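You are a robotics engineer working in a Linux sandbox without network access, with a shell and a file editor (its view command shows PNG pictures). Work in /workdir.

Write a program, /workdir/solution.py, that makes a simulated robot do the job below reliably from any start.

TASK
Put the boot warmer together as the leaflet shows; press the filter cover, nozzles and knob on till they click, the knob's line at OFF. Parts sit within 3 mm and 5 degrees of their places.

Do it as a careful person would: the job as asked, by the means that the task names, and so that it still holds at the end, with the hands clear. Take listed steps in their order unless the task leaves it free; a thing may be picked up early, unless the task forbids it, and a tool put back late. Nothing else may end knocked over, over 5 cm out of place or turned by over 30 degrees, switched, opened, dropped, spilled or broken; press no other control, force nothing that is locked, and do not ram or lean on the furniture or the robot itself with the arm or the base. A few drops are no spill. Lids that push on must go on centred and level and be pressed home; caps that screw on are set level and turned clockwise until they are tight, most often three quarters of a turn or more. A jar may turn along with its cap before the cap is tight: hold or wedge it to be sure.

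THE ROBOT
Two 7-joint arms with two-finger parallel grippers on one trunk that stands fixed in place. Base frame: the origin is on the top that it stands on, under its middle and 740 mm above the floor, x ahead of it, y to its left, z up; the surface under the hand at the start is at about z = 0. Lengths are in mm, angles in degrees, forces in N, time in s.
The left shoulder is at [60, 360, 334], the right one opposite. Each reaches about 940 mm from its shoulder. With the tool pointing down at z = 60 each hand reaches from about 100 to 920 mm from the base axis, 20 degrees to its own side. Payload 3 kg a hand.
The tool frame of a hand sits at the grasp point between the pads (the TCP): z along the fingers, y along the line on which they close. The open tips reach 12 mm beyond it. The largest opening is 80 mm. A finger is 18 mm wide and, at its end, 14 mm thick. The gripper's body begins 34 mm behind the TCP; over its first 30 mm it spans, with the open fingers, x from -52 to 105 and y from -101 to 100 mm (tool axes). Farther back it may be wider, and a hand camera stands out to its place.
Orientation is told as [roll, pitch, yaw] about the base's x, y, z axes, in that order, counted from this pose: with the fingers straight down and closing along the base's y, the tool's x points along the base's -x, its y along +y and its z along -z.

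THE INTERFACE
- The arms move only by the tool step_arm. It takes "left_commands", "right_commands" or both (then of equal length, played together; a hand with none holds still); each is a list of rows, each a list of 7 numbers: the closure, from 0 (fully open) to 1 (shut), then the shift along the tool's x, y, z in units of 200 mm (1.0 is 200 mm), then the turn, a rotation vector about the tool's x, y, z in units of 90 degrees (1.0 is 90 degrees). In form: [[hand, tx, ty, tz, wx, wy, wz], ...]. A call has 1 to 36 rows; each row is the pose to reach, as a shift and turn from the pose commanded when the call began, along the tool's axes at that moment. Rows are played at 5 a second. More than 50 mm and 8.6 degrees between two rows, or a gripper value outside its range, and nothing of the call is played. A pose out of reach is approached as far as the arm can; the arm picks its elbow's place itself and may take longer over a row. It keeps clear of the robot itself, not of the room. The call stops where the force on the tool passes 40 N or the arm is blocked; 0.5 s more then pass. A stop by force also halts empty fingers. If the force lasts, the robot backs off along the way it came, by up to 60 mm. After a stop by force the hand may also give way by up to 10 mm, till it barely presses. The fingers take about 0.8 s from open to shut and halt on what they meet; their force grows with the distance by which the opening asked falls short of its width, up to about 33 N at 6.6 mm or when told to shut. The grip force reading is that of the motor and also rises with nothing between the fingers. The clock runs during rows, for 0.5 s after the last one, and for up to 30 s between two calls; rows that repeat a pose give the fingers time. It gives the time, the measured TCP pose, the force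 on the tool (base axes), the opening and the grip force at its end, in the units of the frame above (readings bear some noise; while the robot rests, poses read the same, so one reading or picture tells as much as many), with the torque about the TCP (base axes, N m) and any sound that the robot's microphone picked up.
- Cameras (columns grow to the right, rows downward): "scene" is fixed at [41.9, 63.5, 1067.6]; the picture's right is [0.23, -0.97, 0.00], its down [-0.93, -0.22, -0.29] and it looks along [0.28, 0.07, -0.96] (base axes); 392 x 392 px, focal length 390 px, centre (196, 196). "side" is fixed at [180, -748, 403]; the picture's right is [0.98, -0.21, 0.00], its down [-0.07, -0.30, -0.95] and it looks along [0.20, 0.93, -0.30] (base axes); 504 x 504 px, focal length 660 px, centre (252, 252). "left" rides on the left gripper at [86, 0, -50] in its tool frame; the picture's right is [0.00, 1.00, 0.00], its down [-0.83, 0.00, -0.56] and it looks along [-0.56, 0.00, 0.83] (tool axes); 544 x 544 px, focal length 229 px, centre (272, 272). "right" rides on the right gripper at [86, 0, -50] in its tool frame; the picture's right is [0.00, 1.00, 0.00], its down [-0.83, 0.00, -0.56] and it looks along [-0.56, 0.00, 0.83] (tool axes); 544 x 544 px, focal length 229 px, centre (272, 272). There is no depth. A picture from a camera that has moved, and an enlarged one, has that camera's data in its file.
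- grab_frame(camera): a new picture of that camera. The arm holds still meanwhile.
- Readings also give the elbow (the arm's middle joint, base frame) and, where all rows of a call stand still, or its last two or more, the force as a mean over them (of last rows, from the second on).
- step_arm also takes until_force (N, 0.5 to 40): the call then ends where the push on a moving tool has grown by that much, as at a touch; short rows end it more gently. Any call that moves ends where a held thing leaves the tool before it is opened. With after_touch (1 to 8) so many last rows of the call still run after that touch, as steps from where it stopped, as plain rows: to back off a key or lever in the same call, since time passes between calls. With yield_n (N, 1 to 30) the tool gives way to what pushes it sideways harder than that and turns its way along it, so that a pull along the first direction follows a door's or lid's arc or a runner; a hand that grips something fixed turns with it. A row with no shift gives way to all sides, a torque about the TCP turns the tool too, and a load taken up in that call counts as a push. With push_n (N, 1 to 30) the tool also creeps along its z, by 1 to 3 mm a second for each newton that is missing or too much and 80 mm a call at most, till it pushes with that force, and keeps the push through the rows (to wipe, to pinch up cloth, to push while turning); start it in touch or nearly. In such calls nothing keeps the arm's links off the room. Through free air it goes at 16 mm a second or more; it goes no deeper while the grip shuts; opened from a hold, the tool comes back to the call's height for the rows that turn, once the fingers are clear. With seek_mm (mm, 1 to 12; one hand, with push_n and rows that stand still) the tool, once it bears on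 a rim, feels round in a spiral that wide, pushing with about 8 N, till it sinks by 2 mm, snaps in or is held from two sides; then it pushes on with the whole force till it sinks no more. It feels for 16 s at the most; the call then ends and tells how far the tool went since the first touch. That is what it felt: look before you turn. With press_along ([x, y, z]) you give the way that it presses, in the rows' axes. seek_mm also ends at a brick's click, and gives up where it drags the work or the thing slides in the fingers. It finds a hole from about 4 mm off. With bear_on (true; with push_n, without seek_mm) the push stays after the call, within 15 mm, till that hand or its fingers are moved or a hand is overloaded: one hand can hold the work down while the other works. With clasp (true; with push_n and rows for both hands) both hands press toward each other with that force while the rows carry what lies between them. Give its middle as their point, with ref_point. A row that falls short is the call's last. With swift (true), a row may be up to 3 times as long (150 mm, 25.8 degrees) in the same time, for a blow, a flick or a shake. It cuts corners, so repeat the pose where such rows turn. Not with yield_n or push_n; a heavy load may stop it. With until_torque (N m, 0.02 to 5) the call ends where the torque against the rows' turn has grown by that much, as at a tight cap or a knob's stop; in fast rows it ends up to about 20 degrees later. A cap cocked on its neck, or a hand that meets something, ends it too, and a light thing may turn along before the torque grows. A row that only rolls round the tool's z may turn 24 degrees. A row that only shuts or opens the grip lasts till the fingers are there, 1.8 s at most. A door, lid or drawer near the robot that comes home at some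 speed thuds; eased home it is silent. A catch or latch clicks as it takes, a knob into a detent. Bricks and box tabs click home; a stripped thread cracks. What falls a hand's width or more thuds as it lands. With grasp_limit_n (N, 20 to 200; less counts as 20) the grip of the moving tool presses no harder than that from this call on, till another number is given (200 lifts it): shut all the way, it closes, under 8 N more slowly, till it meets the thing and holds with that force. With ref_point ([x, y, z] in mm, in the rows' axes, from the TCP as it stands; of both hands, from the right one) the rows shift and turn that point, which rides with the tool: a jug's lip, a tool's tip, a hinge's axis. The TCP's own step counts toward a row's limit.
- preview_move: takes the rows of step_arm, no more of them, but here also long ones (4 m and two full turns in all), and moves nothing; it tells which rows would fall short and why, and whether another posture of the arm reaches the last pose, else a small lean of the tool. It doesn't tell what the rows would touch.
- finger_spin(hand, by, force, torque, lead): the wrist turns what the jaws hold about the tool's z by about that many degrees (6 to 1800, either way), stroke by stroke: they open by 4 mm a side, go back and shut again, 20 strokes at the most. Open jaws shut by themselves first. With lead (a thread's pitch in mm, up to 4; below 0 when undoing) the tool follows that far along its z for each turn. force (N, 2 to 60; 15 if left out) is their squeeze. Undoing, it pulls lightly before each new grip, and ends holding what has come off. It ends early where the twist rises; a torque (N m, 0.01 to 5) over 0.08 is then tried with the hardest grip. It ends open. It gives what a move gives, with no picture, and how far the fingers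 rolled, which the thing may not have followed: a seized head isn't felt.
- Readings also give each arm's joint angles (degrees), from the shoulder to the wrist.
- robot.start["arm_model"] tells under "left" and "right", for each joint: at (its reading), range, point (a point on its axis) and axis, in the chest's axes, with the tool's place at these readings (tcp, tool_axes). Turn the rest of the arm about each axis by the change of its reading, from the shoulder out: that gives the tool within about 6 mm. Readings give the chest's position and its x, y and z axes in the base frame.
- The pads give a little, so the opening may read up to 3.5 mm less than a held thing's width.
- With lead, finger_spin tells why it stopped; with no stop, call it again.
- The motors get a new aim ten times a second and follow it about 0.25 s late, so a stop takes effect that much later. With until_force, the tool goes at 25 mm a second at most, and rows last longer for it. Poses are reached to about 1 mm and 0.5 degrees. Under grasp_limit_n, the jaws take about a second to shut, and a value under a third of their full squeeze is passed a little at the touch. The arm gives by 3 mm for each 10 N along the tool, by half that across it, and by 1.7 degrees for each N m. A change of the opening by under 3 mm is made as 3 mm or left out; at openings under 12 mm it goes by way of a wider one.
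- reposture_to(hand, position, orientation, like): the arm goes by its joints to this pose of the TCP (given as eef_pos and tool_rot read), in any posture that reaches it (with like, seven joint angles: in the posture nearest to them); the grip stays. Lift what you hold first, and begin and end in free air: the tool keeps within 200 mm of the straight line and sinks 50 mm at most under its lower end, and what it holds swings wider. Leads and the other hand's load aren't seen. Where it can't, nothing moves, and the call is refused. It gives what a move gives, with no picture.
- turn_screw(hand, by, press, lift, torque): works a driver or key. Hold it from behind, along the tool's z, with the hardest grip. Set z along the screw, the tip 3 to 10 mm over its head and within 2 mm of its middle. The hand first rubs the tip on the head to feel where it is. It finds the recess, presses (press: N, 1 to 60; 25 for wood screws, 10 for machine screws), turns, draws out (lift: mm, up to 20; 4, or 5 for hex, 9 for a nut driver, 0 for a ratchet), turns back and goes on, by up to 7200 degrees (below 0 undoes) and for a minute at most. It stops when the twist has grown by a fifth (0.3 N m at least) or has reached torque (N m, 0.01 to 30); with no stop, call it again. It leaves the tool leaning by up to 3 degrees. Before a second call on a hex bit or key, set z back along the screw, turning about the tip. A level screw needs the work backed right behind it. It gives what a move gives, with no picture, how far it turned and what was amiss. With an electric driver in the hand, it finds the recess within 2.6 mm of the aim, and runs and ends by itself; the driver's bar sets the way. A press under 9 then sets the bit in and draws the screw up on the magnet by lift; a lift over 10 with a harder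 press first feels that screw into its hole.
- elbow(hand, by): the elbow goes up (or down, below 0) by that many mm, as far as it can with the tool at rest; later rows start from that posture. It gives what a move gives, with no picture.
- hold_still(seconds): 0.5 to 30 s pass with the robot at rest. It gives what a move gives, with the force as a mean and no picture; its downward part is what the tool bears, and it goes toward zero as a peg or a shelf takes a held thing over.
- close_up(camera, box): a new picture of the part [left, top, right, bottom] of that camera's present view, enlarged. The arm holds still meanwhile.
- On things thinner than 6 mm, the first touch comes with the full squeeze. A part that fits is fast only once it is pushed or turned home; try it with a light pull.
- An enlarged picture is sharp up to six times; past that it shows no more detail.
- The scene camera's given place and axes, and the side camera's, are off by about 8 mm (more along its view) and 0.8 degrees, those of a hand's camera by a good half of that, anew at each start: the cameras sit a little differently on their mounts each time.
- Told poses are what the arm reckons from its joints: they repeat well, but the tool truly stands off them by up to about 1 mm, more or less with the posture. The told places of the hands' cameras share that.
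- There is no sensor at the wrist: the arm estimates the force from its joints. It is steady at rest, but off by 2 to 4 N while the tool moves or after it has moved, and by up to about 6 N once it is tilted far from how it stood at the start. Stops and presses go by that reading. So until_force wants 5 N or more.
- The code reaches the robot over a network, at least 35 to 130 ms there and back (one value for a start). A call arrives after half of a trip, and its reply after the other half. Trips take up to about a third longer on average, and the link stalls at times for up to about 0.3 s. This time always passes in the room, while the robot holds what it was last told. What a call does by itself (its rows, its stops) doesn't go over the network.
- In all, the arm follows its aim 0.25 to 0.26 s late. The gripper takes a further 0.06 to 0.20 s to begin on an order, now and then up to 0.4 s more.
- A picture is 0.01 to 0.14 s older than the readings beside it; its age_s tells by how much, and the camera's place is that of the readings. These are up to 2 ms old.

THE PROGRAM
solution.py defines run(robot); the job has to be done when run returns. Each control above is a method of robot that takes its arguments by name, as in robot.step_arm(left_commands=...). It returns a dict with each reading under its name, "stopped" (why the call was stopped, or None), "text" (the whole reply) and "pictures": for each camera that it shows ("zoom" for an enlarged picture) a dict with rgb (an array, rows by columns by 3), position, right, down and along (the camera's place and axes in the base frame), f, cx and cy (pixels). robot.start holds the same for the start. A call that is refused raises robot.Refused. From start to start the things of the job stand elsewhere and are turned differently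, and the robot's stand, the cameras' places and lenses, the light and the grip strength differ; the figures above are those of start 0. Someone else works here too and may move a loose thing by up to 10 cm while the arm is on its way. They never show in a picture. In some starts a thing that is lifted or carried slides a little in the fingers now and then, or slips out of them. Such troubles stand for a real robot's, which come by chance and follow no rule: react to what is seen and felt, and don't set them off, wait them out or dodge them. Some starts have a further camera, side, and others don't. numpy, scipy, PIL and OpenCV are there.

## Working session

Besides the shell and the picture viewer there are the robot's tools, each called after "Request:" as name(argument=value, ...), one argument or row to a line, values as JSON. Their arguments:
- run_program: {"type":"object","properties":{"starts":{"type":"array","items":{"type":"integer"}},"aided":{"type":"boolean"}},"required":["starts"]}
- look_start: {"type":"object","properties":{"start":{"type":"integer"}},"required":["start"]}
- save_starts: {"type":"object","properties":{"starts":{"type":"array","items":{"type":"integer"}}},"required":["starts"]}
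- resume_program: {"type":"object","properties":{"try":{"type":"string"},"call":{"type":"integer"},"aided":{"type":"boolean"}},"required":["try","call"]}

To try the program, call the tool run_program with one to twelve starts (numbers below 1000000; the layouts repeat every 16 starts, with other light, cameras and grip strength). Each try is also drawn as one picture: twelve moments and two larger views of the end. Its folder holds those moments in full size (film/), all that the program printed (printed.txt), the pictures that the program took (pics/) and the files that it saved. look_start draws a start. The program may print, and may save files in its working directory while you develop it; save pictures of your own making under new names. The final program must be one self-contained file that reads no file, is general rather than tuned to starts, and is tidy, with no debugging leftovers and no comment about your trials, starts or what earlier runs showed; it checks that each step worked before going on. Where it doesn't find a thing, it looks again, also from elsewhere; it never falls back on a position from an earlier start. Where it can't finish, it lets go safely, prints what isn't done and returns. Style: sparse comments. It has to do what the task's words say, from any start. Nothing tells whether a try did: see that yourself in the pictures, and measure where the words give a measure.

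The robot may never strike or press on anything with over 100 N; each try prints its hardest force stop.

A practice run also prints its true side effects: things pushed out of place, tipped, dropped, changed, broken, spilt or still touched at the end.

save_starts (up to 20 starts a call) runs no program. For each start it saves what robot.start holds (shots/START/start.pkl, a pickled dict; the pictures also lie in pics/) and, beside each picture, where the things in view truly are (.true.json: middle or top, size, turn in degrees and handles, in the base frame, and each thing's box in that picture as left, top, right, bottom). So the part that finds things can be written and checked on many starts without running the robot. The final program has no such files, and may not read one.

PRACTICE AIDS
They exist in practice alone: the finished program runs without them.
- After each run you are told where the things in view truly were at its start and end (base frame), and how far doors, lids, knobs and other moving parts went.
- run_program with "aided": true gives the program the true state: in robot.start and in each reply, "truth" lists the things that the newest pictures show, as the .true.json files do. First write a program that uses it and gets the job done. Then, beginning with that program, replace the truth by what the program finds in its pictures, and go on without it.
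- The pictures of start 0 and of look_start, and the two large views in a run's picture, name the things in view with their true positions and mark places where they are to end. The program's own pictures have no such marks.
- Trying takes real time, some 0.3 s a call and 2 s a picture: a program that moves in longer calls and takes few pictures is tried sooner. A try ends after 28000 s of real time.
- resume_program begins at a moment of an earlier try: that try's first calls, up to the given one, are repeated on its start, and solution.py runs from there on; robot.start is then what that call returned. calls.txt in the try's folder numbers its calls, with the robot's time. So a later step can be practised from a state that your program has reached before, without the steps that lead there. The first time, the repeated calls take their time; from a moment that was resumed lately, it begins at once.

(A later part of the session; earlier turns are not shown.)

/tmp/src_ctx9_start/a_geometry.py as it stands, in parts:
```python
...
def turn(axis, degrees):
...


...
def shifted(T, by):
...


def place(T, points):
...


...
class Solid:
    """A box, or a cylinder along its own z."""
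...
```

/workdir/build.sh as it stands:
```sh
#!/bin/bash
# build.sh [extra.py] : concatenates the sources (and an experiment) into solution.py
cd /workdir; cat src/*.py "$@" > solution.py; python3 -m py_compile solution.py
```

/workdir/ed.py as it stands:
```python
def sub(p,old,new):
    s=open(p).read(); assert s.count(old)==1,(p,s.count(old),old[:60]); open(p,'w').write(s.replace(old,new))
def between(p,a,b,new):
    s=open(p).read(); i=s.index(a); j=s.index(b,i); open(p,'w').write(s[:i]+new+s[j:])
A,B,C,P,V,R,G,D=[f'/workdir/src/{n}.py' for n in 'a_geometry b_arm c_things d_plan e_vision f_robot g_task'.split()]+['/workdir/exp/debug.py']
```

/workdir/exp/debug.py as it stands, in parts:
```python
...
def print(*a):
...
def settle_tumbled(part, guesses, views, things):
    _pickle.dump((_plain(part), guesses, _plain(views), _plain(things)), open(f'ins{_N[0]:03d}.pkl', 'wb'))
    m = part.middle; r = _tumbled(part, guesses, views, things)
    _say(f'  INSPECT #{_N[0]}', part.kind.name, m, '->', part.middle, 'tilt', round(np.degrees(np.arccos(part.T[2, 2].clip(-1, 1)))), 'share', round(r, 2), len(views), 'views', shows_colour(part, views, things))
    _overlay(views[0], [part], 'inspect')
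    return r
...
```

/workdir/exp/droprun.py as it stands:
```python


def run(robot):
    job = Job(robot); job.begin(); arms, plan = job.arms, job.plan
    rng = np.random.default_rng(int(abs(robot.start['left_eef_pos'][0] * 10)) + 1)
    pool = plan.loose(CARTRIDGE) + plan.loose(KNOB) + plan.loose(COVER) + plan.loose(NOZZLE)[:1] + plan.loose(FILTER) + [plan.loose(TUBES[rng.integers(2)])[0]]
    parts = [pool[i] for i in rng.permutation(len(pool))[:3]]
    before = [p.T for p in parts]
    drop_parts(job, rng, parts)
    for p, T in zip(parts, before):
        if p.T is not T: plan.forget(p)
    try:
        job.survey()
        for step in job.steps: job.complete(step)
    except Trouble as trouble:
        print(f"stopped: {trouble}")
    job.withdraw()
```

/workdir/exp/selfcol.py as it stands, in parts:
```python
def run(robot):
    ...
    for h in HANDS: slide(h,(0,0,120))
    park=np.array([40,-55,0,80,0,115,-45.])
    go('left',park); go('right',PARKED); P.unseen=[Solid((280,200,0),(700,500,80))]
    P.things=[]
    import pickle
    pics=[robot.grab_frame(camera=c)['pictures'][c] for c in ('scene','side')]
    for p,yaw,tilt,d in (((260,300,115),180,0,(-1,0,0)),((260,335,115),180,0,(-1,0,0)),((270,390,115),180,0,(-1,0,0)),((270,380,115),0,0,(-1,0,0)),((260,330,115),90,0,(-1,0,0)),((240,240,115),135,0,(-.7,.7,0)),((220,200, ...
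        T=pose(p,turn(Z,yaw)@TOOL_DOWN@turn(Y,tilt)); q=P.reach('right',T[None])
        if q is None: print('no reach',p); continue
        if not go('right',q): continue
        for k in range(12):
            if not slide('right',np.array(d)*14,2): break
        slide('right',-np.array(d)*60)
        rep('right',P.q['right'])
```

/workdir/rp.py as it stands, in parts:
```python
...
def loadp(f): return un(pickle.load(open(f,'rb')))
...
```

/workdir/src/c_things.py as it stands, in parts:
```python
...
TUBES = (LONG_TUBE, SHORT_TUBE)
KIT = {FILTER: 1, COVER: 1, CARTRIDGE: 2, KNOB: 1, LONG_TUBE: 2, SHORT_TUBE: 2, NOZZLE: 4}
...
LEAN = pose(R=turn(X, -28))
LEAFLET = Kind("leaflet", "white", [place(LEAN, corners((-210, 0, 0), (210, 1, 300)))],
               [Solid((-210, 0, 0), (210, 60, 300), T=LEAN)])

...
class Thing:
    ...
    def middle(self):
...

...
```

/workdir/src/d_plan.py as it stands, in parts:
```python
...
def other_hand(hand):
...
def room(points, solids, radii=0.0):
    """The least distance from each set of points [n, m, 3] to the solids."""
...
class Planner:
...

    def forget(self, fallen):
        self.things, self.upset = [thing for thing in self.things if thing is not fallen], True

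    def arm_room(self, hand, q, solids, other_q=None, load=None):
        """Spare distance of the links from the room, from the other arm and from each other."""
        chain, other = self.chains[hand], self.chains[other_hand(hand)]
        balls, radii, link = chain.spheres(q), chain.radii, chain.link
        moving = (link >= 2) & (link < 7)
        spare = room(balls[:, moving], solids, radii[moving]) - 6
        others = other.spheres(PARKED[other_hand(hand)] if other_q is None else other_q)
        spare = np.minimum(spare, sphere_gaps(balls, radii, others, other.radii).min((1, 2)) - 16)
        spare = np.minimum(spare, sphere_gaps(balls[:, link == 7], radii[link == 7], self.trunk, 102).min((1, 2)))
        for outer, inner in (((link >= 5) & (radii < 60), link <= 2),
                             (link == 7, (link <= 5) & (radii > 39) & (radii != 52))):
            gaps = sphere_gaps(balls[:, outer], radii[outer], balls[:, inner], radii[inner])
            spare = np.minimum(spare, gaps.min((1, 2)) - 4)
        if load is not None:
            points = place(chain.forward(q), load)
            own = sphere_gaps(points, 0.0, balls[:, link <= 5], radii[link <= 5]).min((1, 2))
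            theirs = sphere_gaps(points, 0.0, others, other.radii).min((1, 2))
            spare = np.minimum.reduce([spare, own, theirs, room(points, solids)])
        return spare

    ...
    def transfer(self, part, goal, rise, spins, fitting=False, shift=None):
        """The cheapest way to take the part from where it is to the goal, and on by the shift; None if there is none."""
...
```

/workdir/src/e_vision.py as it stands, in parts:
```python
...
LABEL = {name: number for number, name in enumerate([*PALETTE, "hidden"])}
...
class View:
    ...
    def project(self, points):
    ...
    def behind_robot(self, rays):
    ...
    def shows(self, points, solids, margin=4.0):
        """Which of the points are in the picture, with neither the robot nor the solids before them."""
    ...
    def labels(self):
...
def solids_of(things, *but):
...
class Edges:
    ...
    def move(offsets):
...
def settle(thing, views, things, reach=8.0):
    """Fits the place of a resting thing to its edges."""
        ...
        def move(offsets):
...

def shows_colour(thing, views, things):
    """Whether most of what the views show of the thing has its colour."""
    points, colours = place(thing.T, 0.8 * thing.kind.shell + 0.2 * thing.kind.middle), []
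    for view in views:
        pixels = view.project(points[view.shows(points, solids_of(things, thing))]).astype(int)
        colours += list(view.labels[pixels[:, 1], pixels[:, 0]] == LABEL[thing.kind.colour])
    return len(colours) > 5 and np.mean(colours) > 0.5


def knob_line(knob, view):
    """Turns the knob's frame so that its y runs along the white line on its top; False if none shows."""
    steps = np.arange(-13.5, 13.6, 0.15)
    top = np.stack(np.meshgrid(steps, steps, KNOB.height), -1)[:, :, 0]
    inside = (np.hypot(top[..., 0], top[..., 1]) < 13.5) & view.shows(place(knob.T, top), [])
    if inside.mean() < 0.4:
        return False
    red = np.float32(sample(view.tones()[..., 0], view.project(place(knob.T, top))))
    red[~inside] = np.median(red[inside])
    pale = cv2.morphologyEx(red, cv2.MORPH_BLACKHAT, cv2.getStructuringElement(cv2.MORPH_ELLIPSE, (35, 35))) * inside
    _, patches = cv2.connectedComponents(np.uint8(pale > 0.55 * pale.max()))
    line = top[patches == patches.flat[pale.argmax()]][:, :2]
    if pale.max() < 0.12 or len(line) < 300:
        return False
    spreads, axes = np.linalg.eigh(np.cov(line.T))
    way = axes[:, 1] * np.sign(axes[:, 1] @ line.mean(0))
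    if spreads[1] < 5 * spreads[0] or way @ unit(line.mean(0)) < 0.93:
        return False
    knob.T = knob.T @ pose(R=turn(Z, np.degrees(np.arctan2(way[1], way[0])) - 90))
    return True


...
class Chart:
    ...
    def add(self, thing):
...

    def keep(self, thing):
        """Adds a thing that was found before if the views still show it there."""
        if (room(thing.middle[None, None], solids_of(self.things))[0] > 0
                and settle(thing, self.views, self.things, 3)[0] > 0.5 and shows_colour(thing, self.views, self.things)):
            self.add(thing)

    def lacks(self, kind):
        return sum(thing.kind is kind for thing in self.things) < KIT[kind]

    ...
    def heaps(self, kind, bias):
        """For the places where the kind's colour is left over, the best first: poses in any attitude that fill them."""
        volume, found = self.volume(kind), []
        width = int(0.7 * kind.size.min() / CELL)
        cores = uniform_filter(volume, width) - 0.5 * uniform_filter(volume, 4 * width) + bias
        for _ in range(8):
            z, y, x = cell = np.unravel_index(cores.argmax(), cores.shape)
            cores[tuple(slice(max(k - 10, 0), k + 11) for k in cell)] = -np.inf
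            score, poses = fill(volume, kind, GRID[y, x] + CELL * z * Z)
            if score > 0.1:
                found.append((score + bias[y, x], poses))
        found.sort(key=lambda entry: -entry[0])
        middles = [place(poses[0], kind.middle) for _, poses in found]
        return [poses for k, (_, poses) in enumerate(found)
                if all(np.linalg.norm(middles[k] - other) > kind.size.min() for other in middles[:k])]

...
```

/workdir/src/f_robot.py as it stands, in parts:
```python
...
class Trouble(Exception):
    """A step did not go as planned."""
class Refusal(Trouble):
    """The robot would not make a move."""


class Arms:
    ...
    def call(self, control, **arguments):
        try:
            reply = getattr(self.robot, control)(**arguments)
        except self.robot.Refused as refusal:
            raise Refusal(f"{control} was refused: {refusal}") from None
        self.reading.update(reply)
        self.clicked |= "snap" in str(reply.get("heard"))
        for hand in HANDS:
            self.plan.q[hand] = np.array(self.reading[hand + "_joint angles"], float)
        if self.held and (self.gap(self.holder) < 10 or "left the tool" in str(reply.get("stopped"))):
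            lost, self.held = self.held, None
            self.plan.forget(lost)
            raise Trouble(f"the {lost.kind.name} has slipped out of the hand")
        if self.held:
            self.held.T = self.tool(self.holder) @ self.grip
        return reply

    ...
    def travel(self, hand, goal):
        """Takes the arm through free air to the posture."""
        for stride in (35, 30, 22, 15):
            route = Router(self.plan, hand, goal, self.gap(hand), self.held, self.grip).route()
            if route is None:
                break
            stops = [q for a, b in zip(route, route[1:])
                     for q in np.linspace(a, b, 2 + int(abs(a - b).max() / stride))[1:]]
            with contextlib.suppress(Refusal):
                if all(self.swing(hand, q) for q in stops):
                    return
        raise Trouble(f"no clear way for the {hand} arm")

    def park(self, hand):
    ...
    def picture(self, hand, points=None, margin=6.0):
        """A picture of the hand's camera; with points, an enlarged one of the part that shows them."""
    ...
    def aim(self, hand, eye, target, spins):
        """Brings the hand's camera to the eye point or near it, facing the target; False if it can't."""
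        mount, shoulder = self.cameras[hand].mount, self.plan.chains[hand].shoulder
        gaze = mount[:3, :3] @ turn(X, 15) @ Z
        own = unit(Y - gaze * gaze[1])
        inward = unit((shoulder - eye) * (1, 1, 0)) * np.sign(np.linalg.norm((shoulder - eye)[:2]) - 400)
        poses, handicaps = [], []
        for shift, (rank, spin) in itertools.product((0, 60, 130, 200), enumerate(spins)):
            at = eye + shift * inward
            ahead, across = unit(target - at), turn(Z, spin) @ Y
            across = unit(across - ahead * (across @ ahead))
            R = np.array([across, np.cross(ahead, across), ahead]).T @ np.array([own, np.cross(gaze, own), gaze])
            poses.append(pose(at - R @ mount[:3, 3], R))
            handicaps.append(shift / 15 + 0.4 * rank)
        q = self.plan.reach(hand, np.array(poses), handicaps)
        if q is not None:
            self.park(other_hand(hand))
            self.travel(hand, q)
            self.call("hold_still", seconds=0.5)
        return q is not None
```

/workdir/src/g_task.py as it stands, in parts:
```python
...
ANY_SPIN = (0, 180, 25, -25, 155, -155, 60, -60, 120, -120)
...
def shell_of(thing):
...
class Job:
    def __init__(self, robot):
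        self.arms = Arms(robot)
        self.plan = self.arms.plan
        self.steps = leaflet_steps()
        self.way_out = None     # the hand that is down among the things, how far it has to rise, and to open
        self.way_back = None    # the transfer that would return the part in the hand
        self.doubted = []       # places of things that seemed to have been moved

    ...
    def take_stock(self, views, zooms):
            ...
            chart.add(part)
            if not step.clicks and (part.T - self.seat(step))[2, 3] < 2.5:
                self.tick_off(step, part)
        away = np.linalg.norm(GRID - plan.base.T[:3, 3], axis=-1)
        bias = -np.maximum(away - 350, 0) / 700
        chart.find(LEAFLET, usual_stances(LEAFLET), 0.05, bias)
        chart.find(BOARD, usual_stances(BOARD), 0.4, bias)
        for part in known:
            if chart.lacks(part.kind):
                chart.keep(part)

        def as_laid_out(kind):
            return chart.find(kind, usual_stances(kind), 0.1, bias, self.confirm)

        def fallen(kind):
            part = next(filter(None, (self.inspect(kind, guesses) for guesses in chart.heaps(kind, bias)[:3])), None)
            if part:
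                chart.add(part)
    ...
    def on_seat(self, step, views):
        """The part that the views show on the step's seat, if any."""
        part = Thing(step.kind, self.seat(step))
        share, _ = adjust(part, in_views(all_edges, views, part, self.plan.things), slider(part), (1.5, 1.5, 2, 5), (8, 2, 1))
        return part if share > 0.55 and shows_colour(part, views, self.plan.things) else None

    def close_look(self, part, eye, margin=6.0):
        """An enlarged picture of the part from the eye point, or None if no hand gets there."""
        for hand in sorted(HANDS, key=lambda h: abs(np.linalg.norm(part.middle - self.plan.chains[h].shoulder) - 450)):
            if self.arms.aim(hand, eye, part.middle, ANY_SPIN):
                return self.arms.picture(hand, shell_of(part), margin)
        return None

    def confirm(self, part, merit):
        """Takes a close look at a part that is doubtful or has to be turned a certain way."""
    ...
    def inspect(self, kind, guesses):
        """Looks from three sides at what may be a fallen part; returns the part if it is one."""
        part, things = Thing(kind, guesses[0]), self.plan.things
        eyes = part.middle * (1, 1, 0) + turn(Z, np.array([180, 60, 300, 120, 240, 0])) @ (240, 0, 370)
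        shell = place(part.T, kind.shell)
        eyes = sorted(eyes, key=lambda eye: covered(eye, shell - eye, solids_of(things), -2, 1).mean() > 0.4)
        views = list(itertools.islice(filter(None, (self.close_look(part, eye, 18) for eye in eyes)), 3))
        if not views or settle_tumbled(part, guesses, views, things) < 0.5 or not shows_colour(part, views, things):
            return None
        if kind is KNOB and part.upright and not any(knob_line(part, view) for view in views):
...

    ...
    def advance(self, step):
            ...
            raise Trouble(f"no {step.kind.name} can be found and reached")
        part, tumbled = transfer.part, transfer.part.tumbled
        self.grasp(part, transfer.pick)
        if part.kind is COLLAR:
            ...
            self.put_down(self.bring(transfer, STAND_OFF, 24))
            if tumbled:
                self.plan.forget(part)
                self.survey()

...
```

View /tmp/t.png

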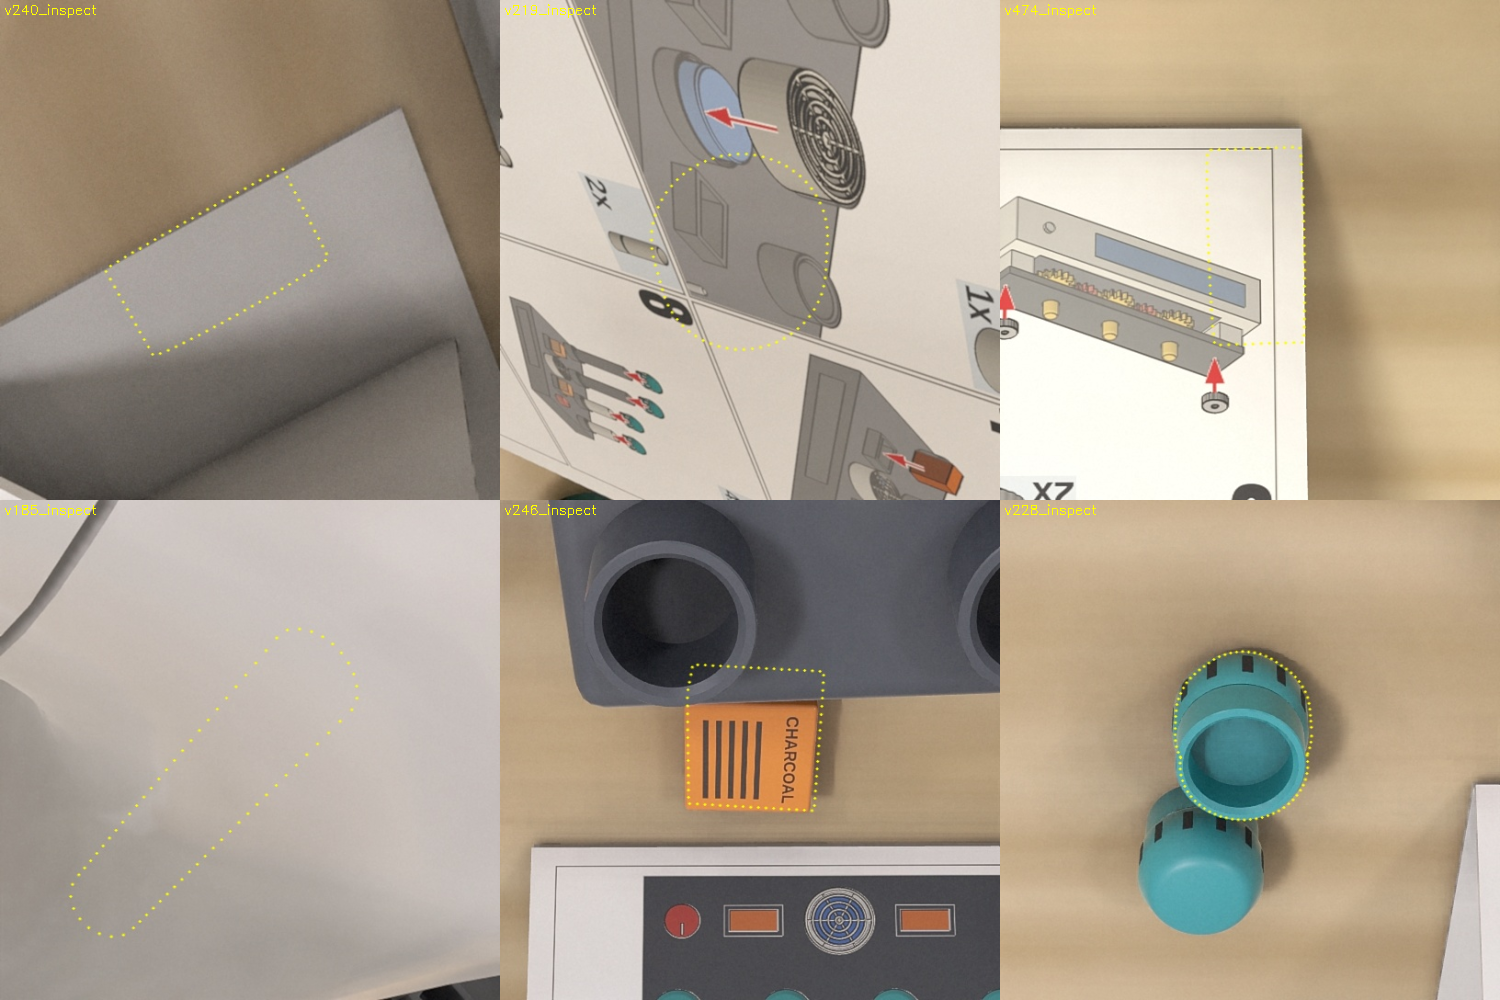

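```bash
cd /workdir && python3 - <<'E'
from ed import *
between(V,'''def shows_colour(''','''def knob_line''','''def colour_share(thing, views, things):
    """How much of what the views show of the thing has its colour."""
    points, colours = place(thing.T, 0.8 * thing.kind.shell + 0.2 * thing.kind.middle), []
    for view in views:
        pixels = view.project(points[view.shows(points, solids_of(things, thing))]).astype(int)
        colours += list(view.labels[pixels[:, 1], pixels[:, 0]] == LABEL[thing.kind.colour])
    return sum(colours) / max(len(colours), 12)


''')
sub(V,'''shows_colour(thing, self.views, self.things)):''','''colour_share(thing, self.views, self.things) > 0.3):''')
sub(G,'''shows_colour(part, views, self.plan.things) else None''','''colour_share(part, views, self.plan.things) > 0.5 else None''')
sub(G,'''not shows_colour(part, views, things):''','''colour_share(part, views, things) < 0.3:''')
sub(D,'''shows_colour(part, views, things))''','''round(colour_share(part, views, things), 2))''')
sub(C,'''               [Solid((-210, 0, 0), (210, 60, 300), T=LEAN)])''','''               [Solid((-210, 0, 0), (210, 60, 300), T=LEAN), Solid((-212, 5, 0), (212, 192, 3))])''')
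sub(V,'''            if score > 0.1:
                found''','''            if score + bias[y, x] > 0.1:
                found''')
between(R,'''        if q is not None:
            self.park(other_hand(hand))''','''\n\n''','''        if q is None:
            return False
        self.park(other_hand(hand))
        try:
            self.travel(hand, q)
        except Refusal:
            return False
        self.call("hold_still", seconds=0.5)
        return True''')
sub(R,'''raise Trouble(f"no clear way''','''raise Refusal(f"no clear way''')
sub(R,'''    """The robot would not make a move."""''','''    """A move could not be made."""''')
sub(G,'''            if self.arms.aim(hand, eye, part.middle, ANY_SPIN):
                return self.arms.picture(hand, shell_of(part), margin)
''','''            if self.arms.aim(hand, eye, part.middle, ANY_SPIN):
                view = self.arms.picture(hand, shell_of(part), margin)
                if view.behind_robot(shell_of(part) - view.T[:3, 3]).mean() < 0.5:
                    return view
''')
sub(G,'''        eyes = part.middle * (1, 1, 0) + turn(Z, np.array([180, 60, 300, 120, 240, 0])) @ (240, 0, 370)
''','''        eyes = part.middle * (1, 1, 0) + turn(Z, np.array([180, 60, 300, 120, 240, 0])) @ (240, 0, 370)
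        eyes[:, 0] = eyes[:, 0].clip(100)
''')
E
tail -8 src/f_robot.py
export OMP_NUM_THREADS=1; cat > /tmp/x.py <<'E'
import sys; sys.path.insert(0,'/workdir')
from rp import *
import collections
res=collections.defaultdict(list); rng=np.random.default_rng(0)
for run in sys.argv[1:]:
    views,known=loadp(sorted(glob.glob(run+'/stock*.pkl'))[0])
    things=loadp(sorted(glob.glob(run+'/p*.pkl'))[0])[0]
    fixed=[t for t in things if t.kind not in KIT]
    for t in things:
        if t.kind in KIT:
            T=t.T
            for off in (0,8,20,60):
                t.T=shifted(T,off*turn(Z,rng.uniform(0,360))@X); s=settle(t,views,fixed,3)[0]; c=colour_share(t,views,fixed)
                res[t.kind.name,off].append((s,c))
for k,v in sorted(res.items()):
    v=np.array(v); print(k,len(v),'share',np.percentile(v[:,0],[0,10,50,90,100]).round(2).tolist(),'colour',np.percentile(v[:,1],[0,10,50,90,100]).round(2).tolist())
E
python3 /tmp/x.py runs/037_start5* runs/037_start6*
```

```text
        try:
            self.travel(hand, q)
        except Refusal:
            return False
        self.call("hold_still", seconds=0.5)
        return True

Traceback (most recent call last):
  File "/tmp/x.py", line 7, in <module>
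    things=loadp(sorted(glob.glob(run+'/p*.pkl'))[0])[0]
                 ~~~~~~~~~~~~~~~~~~~~~~~~~~~~~~~~^^^
IndexError: list index out of range
```

```bash
cd /workdir && export OMP_NUM_THREADS=1; ls runs/037_start5*/p0* | head -3; python3 /tmp/x.py $(ls -d runs/037_start* | grep -v 58)
```

```text
runs/037_start56/p064.pkl
runs/037_start56/p094.pkl
runs/037_start57/p076.pkl
('air filter', 0) 11 share [0.75, 0.79, 0.89, 0.94, 0.95] colour [0.85, 0.93, 0.98, 1.0, 1.0]
('air filter', 8) 11 share [0.75, 0.78, 0.89, 0.94, 0.96] colour [0.85, 0.92, 0.98, 1.0, 1.0]
('air filter', 20) 11 share [0.14, 0.16, 0.23, 0.31, 0.37] colour [0.44, 0.49, 0.6, 0.63, 0.7]
('air filter', 60) 11 share [0.03, 0.03, 0.11, 0.14, 0.15] colour [0.0, 0.0, 0.0, 0.01, 0.01]
('charcoal cartridge', 0) 22 share [0.5, 0.62, 0.73, 0.81, 0.88] colour [0.6, 0.75, 0.89, 0.93, 0.99]
('charcoal cartridge', 8) 22 share [0.56, 0.62, 0.72, 0.81, 0.86] colour [0.6, 0.75, 0.88, 0.92, 0.96]
('charcoal cartridge', 20) 22 share [0.17, 0.21, 0.28, 0.4, 0.48] colour [0.24, 0.3, 0.42, 0.65, 0.7]
('charcoal cartridge', 60) 22 share [0.0, 0.02, 0.12, 0.35, 0.41] colour [0.0, 0.0, 0.01, 0.05, 0.11]
('filter cover', 0) 11 share [0.71, 0.72, 0.76, 0.81, 0.81] colour [0.82, 0.82, 0.88, 0.92, 0.96]
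('filter cover', 8) 11 share [0.71, 0.73, 0.75, 0.81, 0.81] colour [0.82, 0.82, 0.88, 0.92, 0.96]
('filter cover', 20) 11 share [0.21, 0.22, 0.31, 0.38, 0.41] colour [0.45, 0.45, 0.57, 0.6, 0.63]
('filter cover', 60) 11 share [0.05, 0.06, 0.1, 0.19, 0.21] colour [0.0, 0.04, 0.06, 0.12, 0.17]
('long tube', 0) 22 share [0.48, 0.53, 0.61, 0.7, 0.71] colour [0.85, 0.87, 0.89, 0.93, 0.94]
('long tube', 8) 22 share [0.46, 0.53, 0.6, 0.69, 0.7] colour [0.85, 0.87, 0.89, 0.93, 0.94]
('long tube', 20) 22 share [0.11, 0.14, 0.17, 0.22, 0.23] colour [0.43, 0.45, 0.59, 0.7, 0.74]
('long tube', 60) 22 share [0.06, 0.08, 0.09, 0.14, 0.18] colour [0.01, 0.03, 0.08, 0.29, 0.32]
('nozzle', 0) 44 share [0.8, 0.86, 0.92, 0.96, 0.97] colour [0.91, 0.93, 0.96, 0.97, 0.98]
('nozzle', 8) 44 share [0.79, 0.84, 0.92, 0.96, 0.97] colour [0.9, 0.93, 0.95, 0.97, 0.98]
('nozzle', 20) 44 share [0.13, 0.14, 0.26, 0.32, 0.38] colour [0.43, 0.49, 0.59, 0.68, 0.72]
('nozzle', 60) 44 share [0.02, 0.05, 0.11, 0.21, 0.25] colour [0.0, 0.0, 0.01, 0.25, 0.4]
('short tube', 0) 22 share [0.39, 0.46, 0.56, 0.65, 0.69] colour [0.69, 0.82, 0.9, 0.96, 0.96]
('short tube', 8) 22 share [0.33, 0.45, 0.55, 0.64, 0.69] colour [0.68, 0.82, 0.9, 0.96, 0.97]
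('short tube', 20) 22 share [0.08, 0.09, 0.11, 0.17, 0.23] colour [0.38, 0.51, 0.64, 0.78, 0.9]
('short tube', 60) 22 share [0.06, 0.07, 0.11, 0.15, 0.18] colour [0.0, 0.01, 0.3, 0.87, 0.95]
('timer knob', 0) 11 share [0.66, 0.73, 0.77, 0.86, 0.92] colour [0.88, 0.92, 0.94, 0.96, 0.99]
('timer knob', 8) 11 share [0.67, 0.75, 0.77, 0.85, 0.9] colour [0.88, 0.92, 0.94, 0.96, 0.98]
('timer knob', 20) 11 share [0.11, 0.12, 0.15, 0.23, 0.26] colour [0.32, 0.33, 0.42, 0.46, 0.51]
('timer knob', 60) 11 share [0.0, 0.0, 0.02, 0.17, 0.21] colour [0.0, 0.0, 0.0, 0.0, 0.0]
```

```bash
cd /workdir && python3 - <<'E'
from ed import *
between(V,'''    def keep(self, thing):''','''    def lacks''','''    def keep(self, part):
        """Adds a part that was found before if the views still show it there."""
        if (room(part.middle[None, None], solids_of(self.things))[0] > 0
                and settle(part, self.views, self.things, 3)[0] > (0.33 if part.kind in TUBES else 0.52)
                and colour_share(part, self.views, self.things) > 0.55):
            self.add(part)

''')
between(P,'''    def forget(self''','''    def arm_room''','')
sub(R,'''            lost, self.held = self.held, None
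            self.plan.forget(lost)
''','''            lost, self.held, self.plan.upset = self.held, None, True
            lost.T = shifted(lost.T, -lost.T[2, 3] * Z)
''')
sub(G,'''            if tumbled:
                self.plan.forget(part)
''','''            if tumbled:
''')
sub(G,'''        self.doubted = [] ''','''        self.handled = None     # the part that a hand last went for
        self.doubted = [] ''')
sub(G,'''        part, tumbled = transfer.part, transfer.part.tumbled
''','''        part = self.handled = transfer.part
        tumbled = part.tumbled
''')
sub(G,'''            if chart.lacks(part.kind):
                chart.keep(part)''','''            if part is not self.handled and chart.lacks(part.kind):
                chart.keep(part)''')
sub('/workdir/exp/droprun.py',"if p.T is not T: plan.forget(p)","if p.T is not T: plan.things.remove(p); plan.upset = True")
E
./build.sh exp/debug.py exp/drop.py exp/droprun.py
```

```text
(no output)
```

Request:
run_program(
  starts=[0,3,6,4,8,12],
)

```text
start 0: the program ran to its end; ended at 803 s after 585 calls; force stops 0; side effects: none; picture: runs/041_start0/film.png
truly, at the start (base frame, mm): warmer base middle [362.0, 135.0, 43.0], turned -88.0 degrees; long tube middle [215.0, 473.0, 80.0], turned -73.0 degrees; long tube middle [380.0, 480.0, 80.0], turned -34.0 degrees; short tube middle [467.0, 420.0, 50.0], turned -5.0 degrees; short tube middle [485.0, 74.0, 50.0], turned 74.0 degrees; charcoal cartridge middle [233.0, 304.0, 21.0], turned 122.0 degrees; charcoal cartridge middle [275.0, 390.0, 21.0], turned -83.0 degrees; air filter middle [169.0, 231.0, 12.0], turned 66.0 degrees; nozzle middle [355.0, -102.0, 21.0], turned 13.0 degrees; nozzle middle [339.0, -199.0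, 21.0], turned 8.0 degrees; nozzle middle [429.0, -97.0, 21.0], turned -107.0 degrees; nozzle middle [460.0, -220.0, 21.0], turned 50.0 degrees; filter cover middle [188.0, 94.0, 14.0], turned 146.0 degrees; timer knob middle [282.0, -69.0, 10.0], turned -32.0 degrees; leaflet middle [617.0, 115.0, 133.0], turned -90.0 degrees; peg board middle [378.0, 380.0, 18.0], turned -90.0 degrees
truly, at the end (base frame, mm): warmer base middle [363.0, 135.0, 43.0], turned -88.0 degrees; long tube middle [402.0, 181.0, 142.0], turned -131.0 degrees; long tube middle [399.0, 271.0, 142.0], turned -78.0 degrees; short tube middle [407.0, 0.0, 112.0], turned -63.0 degrees; short tube middle [404.0, 91.0, 112.0], turned 166.0 degrees; charcoal cartridge middle [324.0, 61.0, 83.0], turned 91.0 degrees; charcoal cartridge middle [320.0, 205.0, 83.0], turned -88.0 degrees; air filter middle [321.0, 134.0, 74.0], turned -151.0 degrees; nozzle middle [407.0, 0.0, 169.0], turned 64.0 degrees; nozzle middle [404.0, 91.0, 169.0], turned 10.0 degrees; nozzle middle [399.0, 271.0, 229.0], turned -135.0 degrees; nozzle middle [402.0, 181.0, 229.0], turned 67.0 degrees; filter cover middle [321.0, 133.0, 76.0], turned 61.0 degrees; timer knob middle [325.0, 2.0, 73.0], turned -89.0 degrees

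start 3: the program ran to its end; ended at 962 s after 696 calls; force stops 0; side effects: none; picture: runs/041_start3/film.png
truly, at the start (base frame, mm): warmer base middle [328.0, 132.0, 43.0], turned -91.0 degrees; long tube middle [181.0, 377.0, 80.0], turned 56.0 degrees; long tube middle [254.0, 335.0, 80.0], turned -124.0 degrees; short tube middle [342.0, 489.0, 50.0], turned 127.0 degrees; short tube middle [132.0, 211.0, 50.0], turned 145.0 degrees; charcoal cartridge middle [164.0, 452.0, 21.0], turned 43.0 degrees; charcoal cartridge middle [456.0, 255.0, 21.0], turned -136.0 degrees; air filter middle [157.0, 114.0, 12.0], turned -87.0 degrees; nozzle middle [363.0, -141.0, 21.0], turned -65.0 degrees; nozzle middle [217.0, -211.0, 21.0], turned -65.0 degrees; nozzle middle [476.0, -140.0, 21.0], turned 162.0 degrees; nozzle middle [375.0, -246.0, 21.0], turned -169.0 degrees; filter cover middle [164.0, -28.0, 14.0], turned 155.0 degrees; timer knob middle [290.0, -90.0, 10.0], turned 82.0 degrees; peg board middle [378.0, 380.0, 18.0], turned -90.0 degrees; leaflet middle [617.0, 115.0, 133.0], turned -90.0 degrees
truly, at the end (base frame, mm): warmer base middle [281.0, 105.0, 43.0], turned -89.0 degrees; long tube middle [321.0, 151.0, 142.0], turned 7.0 degrees; long tube middle [319.0, 241.0, 142.0], turned -110.0 degrees; short tube middle [324.0, -29.0, 112.0], turned 38.0 degrees; short tube middle [322.0, 61.0, 112.0], turned 147.0 degrees; charcoal cartridge middle [241.0, 32.0, 83.0], turned -89.0 degrees; charcoal cartridge middle [239.0, 176.0, 83.0], turned -89.0 degrees; air filter middle [240.0, 104.0, 74.0], turned 157.0 degrees; nozzle middle [321.0, 151.0, 229.0], turned -35.0 degrees; nozzle middle [324.0, -29.0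, 169.0], turned -34.0 degrees; nozzle middle [322.0, 61.0, 169.0], turned 132.0 degrees; nozzle middle [319.0, 241.0, 229.0], turned -123.0 degrees; filter cover middle [240.0, 104.0, 76.0], turned 53.0 degrees; timer knob middle [242.0, -28.0, 73.0], turned -91.0 degrees

start 6: the program ran to its end; ended at 1031 s after 705 calls; force stops 0; side effects: none; picture: runs/041_start6/film.png
truly, at the start (base frame, mm): warmer base middle [350.0, 396.0, 43.0], turned -88.0 degrees; long tube middle [485.0, 451.0, 80.0], turned -66.0 degrees; long tube middle [199.0, 416.0, 80.0], turned -144.0 degrees; short tube middle [441.0, 763.0, 50.0], turned 175.0 degrees; short tube middle [407.0, 647.0, 50.0], turned 13.0 degrees; charcoal cartridge middle [212.0, 700.0, 21.0], turned 80.0 degrees; charcoal cartridge middle [197.0, 592.0, 21.0], turned 24.0 degrees; air filter middle [103.0, 577.0, 12.0], turned -1.0 degrees; nozzle middle [226.0, 182.0, 21.0], turned -117.0 degrees; nozzle middle [339.0, 53.0, 21.0], turned 51.0 degrees; nozzle middle [376.0, 175.0, 21.0], turned -95.0 degrees; nozzle middle [536.0, 108.0, 21.0], turned 42.0 degrees; filter cover middle [125.0, 220.0, 14.0], turned 85.0 degrees; timer knob middle [207.0, 83.0, 10.0], turned 178.0 degrees; large gear middle [408.0, -97.0, 23.0], turned -76.0 degrees; small gear middle [358.0, -23.0, 10.0], turned -79.0 degrees
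truly, at the end (base frame, mm): warmer base middle [350.0, 396.0, 43.0], turned -88.0 degrees; long tube middle [485.0, 451.0, 80.0], turned -66.0 degrees; long tube middle [199.0, 416.0, 80.0], turned -144.0 degrees; short tube middle [441.0, 763.0, 50.0], turned 175.0 degrees; short tube middle [407.0, 647.0, 50.0], turned 13.0 degrees; charcoal cartridge middle [517.0, 186.0, 20.0], turned -44.0 degrees; charcoal cartridge middle [306.0, 466.0, 83.0], turned -88.0 degrees; air filter middle [308.0, 395.0, 74.0], turned -82.0 degrees; nozzle middle [492.0, 118.0, 16.0], turned 141.0 degrees; nozzle middle [339.0, 53.0, 21.0], turned 51.0 degrees; nozzle middle [376.0, 175.0, 21.0], turned -95.0 degrees; nozzle middle [542.0, 109.0, 21.0], turned 43.0 degrees; filter cover middle [309.0, 395.0, 76.0], turned -167.0 degrees; timer knob middle [207.0, 83.0, 10.0], turned 178.0 degrees
stopped: no charcoal cartridge can be found and reached

start 4: the program ran to its end; ended at 2156 s after 1435 calls; force stops 0; side effects: none; picture: runs/041_start4/film.png
truly, at the start (base frame, mm): warmer base middle [371.0, 233.0, 43.0], turned -91.0 degrees; long tube middle [167.0, 440.0, 80.0], turned 10.0 degrees; long tube middle [352.0, 582.0, 80.0], turned 124.0 degrees; short tube middle [244.0, 377.0, 50.0], turned -100.0 degrees; short tube middle [240.0, 439.0, 50.0], turned -67.0 degrees; charcoal cartridge middle [530.0, 552.0, 21.0], turned -110.0 degrees; charcoal cartridge middle [254.0, 516.0, 21.0], turned -158.0 degrees; air filter middle [183.0, 247.0, 12.0], turned 27.0 degrees; nozzle middle [324.0, 0.0, 21.0], turned 81.0 degrees; nozzle middle [297.0, -110.0, 21.0], turned 78.0 degrees; nozzle middle [407.0, 5.0, 21.0], turned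 36.0 degrees; nozzle middle [496.0, -109.0, 21.0], turned -96.0 degrees; filter cover middle [167.0, 159.0, 14.0], turned 17.0 degrees; timer knob middle [150.0, 65.0, 10.0], turned 161.0 degrees; leaflet middle [584.0, 273.0, 133.0], turned -87.0 degrees
truly, at the end (base frame, mm): warmer base middle [371.0, 233.0, 43.0], turned -91.0 degrees; long tube middle [412.0, 278.0, 142.0], turned -94.0 degrees; long tube middle [413.0, 368.0, 142.0], turned 92.0 degrees; short tube middle [411.0, 188.0, 112.0], turned -100.0 degrees; short tube middle [410.0, 98.0, 112.0], turned -52.0 degrees; charcoal cartridge middle [329.0, 161.0, 83.0], turned -90.0 degrees; charcoal cartridge middle [330.0, 306.0, 83.0], turned 89.0 degrees; air filter middle [329.0, 234.0, 74.0], turned 1.0 degrees; nozzle middle [412.0, 278.0, 229.0], turned 141.0 degrees; nozzle middle [411.0, 188.0, 169.0], turned 92.0 degrees; nozzle middle [413.0, 368.0, 229.0], turned -69.0 degrees; nozzle middle [410.0, 98.0, 169.0], turned -52.0 degrees; filter cover middle [330.0, 234.0, 76.0], turned -103.0 degrees; timer knob middle [328.0, 102.0, 73.0], turned -93.0 degrees

start 8: the program ran to its end; ended at 2232 s after 1551 calls; force stops 0; side effects: bd tube0 on the floor; picture: runs/041_start8/film.png
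truly, at the start (base frame, mm): warmer base middle [408.0, 124.0, 43.0], turned -91.0 degrees; long tube middle [266.0, 344.0, 80.0], turned 48.0 degrees; long tube middle [233.0, 189.0, 80.0], turned -94.0 degrees; short tube middle [282.0, 483.0, 50.0], turned -99.0 degrees; short tube middle [253.0, 411.0, 50.0], turned -118.0 degrees; charcoal cartridge middle [540.0, 437.0, 21.0], turned -158.0 degrees; charcoal cartridge middle [199.0, 272.0, 21.0], turned 19.0 degrees; air filter middle [125.0, 171.0, 12.0], turned 59.0 degrees; nozzle middle [225.0, -126.0, 21.0], turned 140.0 degrees; nozzle middle [271.0, -209.0, 21.0], turned -73.0 degrees; nozzle middle [362.0, -103.0, 21.0], turned -44.0 degrees; nozzle middle [404.0, -249.0, 21.0], turned -137.0 degrees; filter cover middle [219.0, 49.0, 14.0], turned 131.0 degrees; timer knob middle [175.0, -59.0, 10.0], turned 175.0 degrees; leaflet middle [609.0, 112.0, 133.0], turned -89.0 degrees; peg board middle [378.0, 380.0, 18.0], turned -90.0 degrees
truly, at the end (base frame, mm): warmer base middle [408.0, 124.0, 43.0], turned -91.0 degrees; long tube middle [255.0, 801.0, -724.0], turned 1.0 degrees; long tube middle [451.0, 258.0, 142.0], turned 174.0 degrees; short tube middle [201.0, 39.0, 50.0], turned 170.0 degrees; short tube middle [200.0, 198.0, 50.0], turned -133.0 degrees; charcoal cartridge middle [366.0, 53.0, 83.0], turned 89.0 degrees; charcoal cartridge middle [369.0, 197.0, 83.0], turned 89.0 degrees; air filter middle [367.0, 124.0, 74.0], turned 86.0 degrees; nozzle middle [225.0, -126.0, 21.0], turned 140.0 degrees; nozzle middle [271.0, -209.0, 21.0], turned -73.0 degrees; nozzle middle [362.0, -103.0, 21.0], turned -44.0 degrees; nozzle middle [404.0, -250.0, 21.0], turned -138.0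 degrees; filter cover middle [367.0, 125.0, 76.0], turned 157.0 degrees; timer knob middle [364.0, -7.0, 73.0], turned -94.0 degrees
stopped: no long tube can be found and reached

start 12: the program ran to its end; ended at 2652 s after 1681 calls; force stops 0; side effects: none; picture: runs/041_start12/film.png
truly, at the start (base frame, mm): warmer base middle [339.0, 54.0, 43.0], turned -84.0 degrees; long tube middle [387.0, 348.0, 96.0], turned 105.0 degrees; long tube middle [202.0, 351.0, 80.0], turned 75.0 degrees; short tube middle [445.0, 388.0, 50.0], turned 114.0 degrees; short tube middle [75.0, 208.0, 50.0], turned -45.0 degrees; charcoal cartridge middle [294.0, 430.0, 21.0], turned 2.0 degrees; charcoal cartridge middle [128.0, 180.0, 21.0], turned 102.0 degrees; air filter middle [107.0, 95.0, 12.0], turned 28.0 degrees; nozzle middle [201.0, -237.0, 21.0], turned 37.0 degrees; nozzle middle [279.0, -254.0, 21.0], turned -66.0 degrees; nozzle middle [365.0, -198.0, 21.0], turned -68.0 degrees; nozzle middle [458.0, -184.0, 21.0], turned -150.0 degrees; filter cover middle [150.0, -20.0, 14.0], turned 121.0 degrees; timer knob middle [133.0, -137.0, 10.0], turned -151.0 degrees; leaflet middle [559.0, 128.0, 133.0], turned -87.0 degrees; peg board middle [334.0, 341.0, 18.0], turned -91.0 degrees
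truly, at the end (base frame, mm): warmer base middle [346.0, 36.0, 43.0], turned -88.0 degrees; long tube middle [381.0, 173.0, 142.0], turned 108.0 degrees; long tube middle [385.0, 83.0, 142.0], turned -13.0 degrees; short tube middle [392.0, -97.0, 112.0], turned 56.0 degrees; short tube middle [388.0, -7.0, 112.0], turned 124.0 degrees; charcoal cartridge middle [301.0, 106.0, 83.0], turned -88.0 degrees; charcoal cartridge middle [307.0, -37.0, 83.0], turned -88.0 degrees; air filter middle [305.0, 34.0, 74.0], turned -7.0 degrees; nozzle middle [388.0, -7.0, 169.0], turned 114.0 degrees; nozzle middle [392.0, -97.0, 169.0], turned -78.0 degrees; nozzle middle [385.0, 83.0, 229.0], turned -20.0 degrees; nozzle middle [381.0, 173.0, 229.0], turned -118.0 degrees; filter cover middle [305.0, 35.0, 76.0], turned -94.0 degrees; timer knob middle [310.0, -97.0, 73.0], turned -89.0 degrees
```

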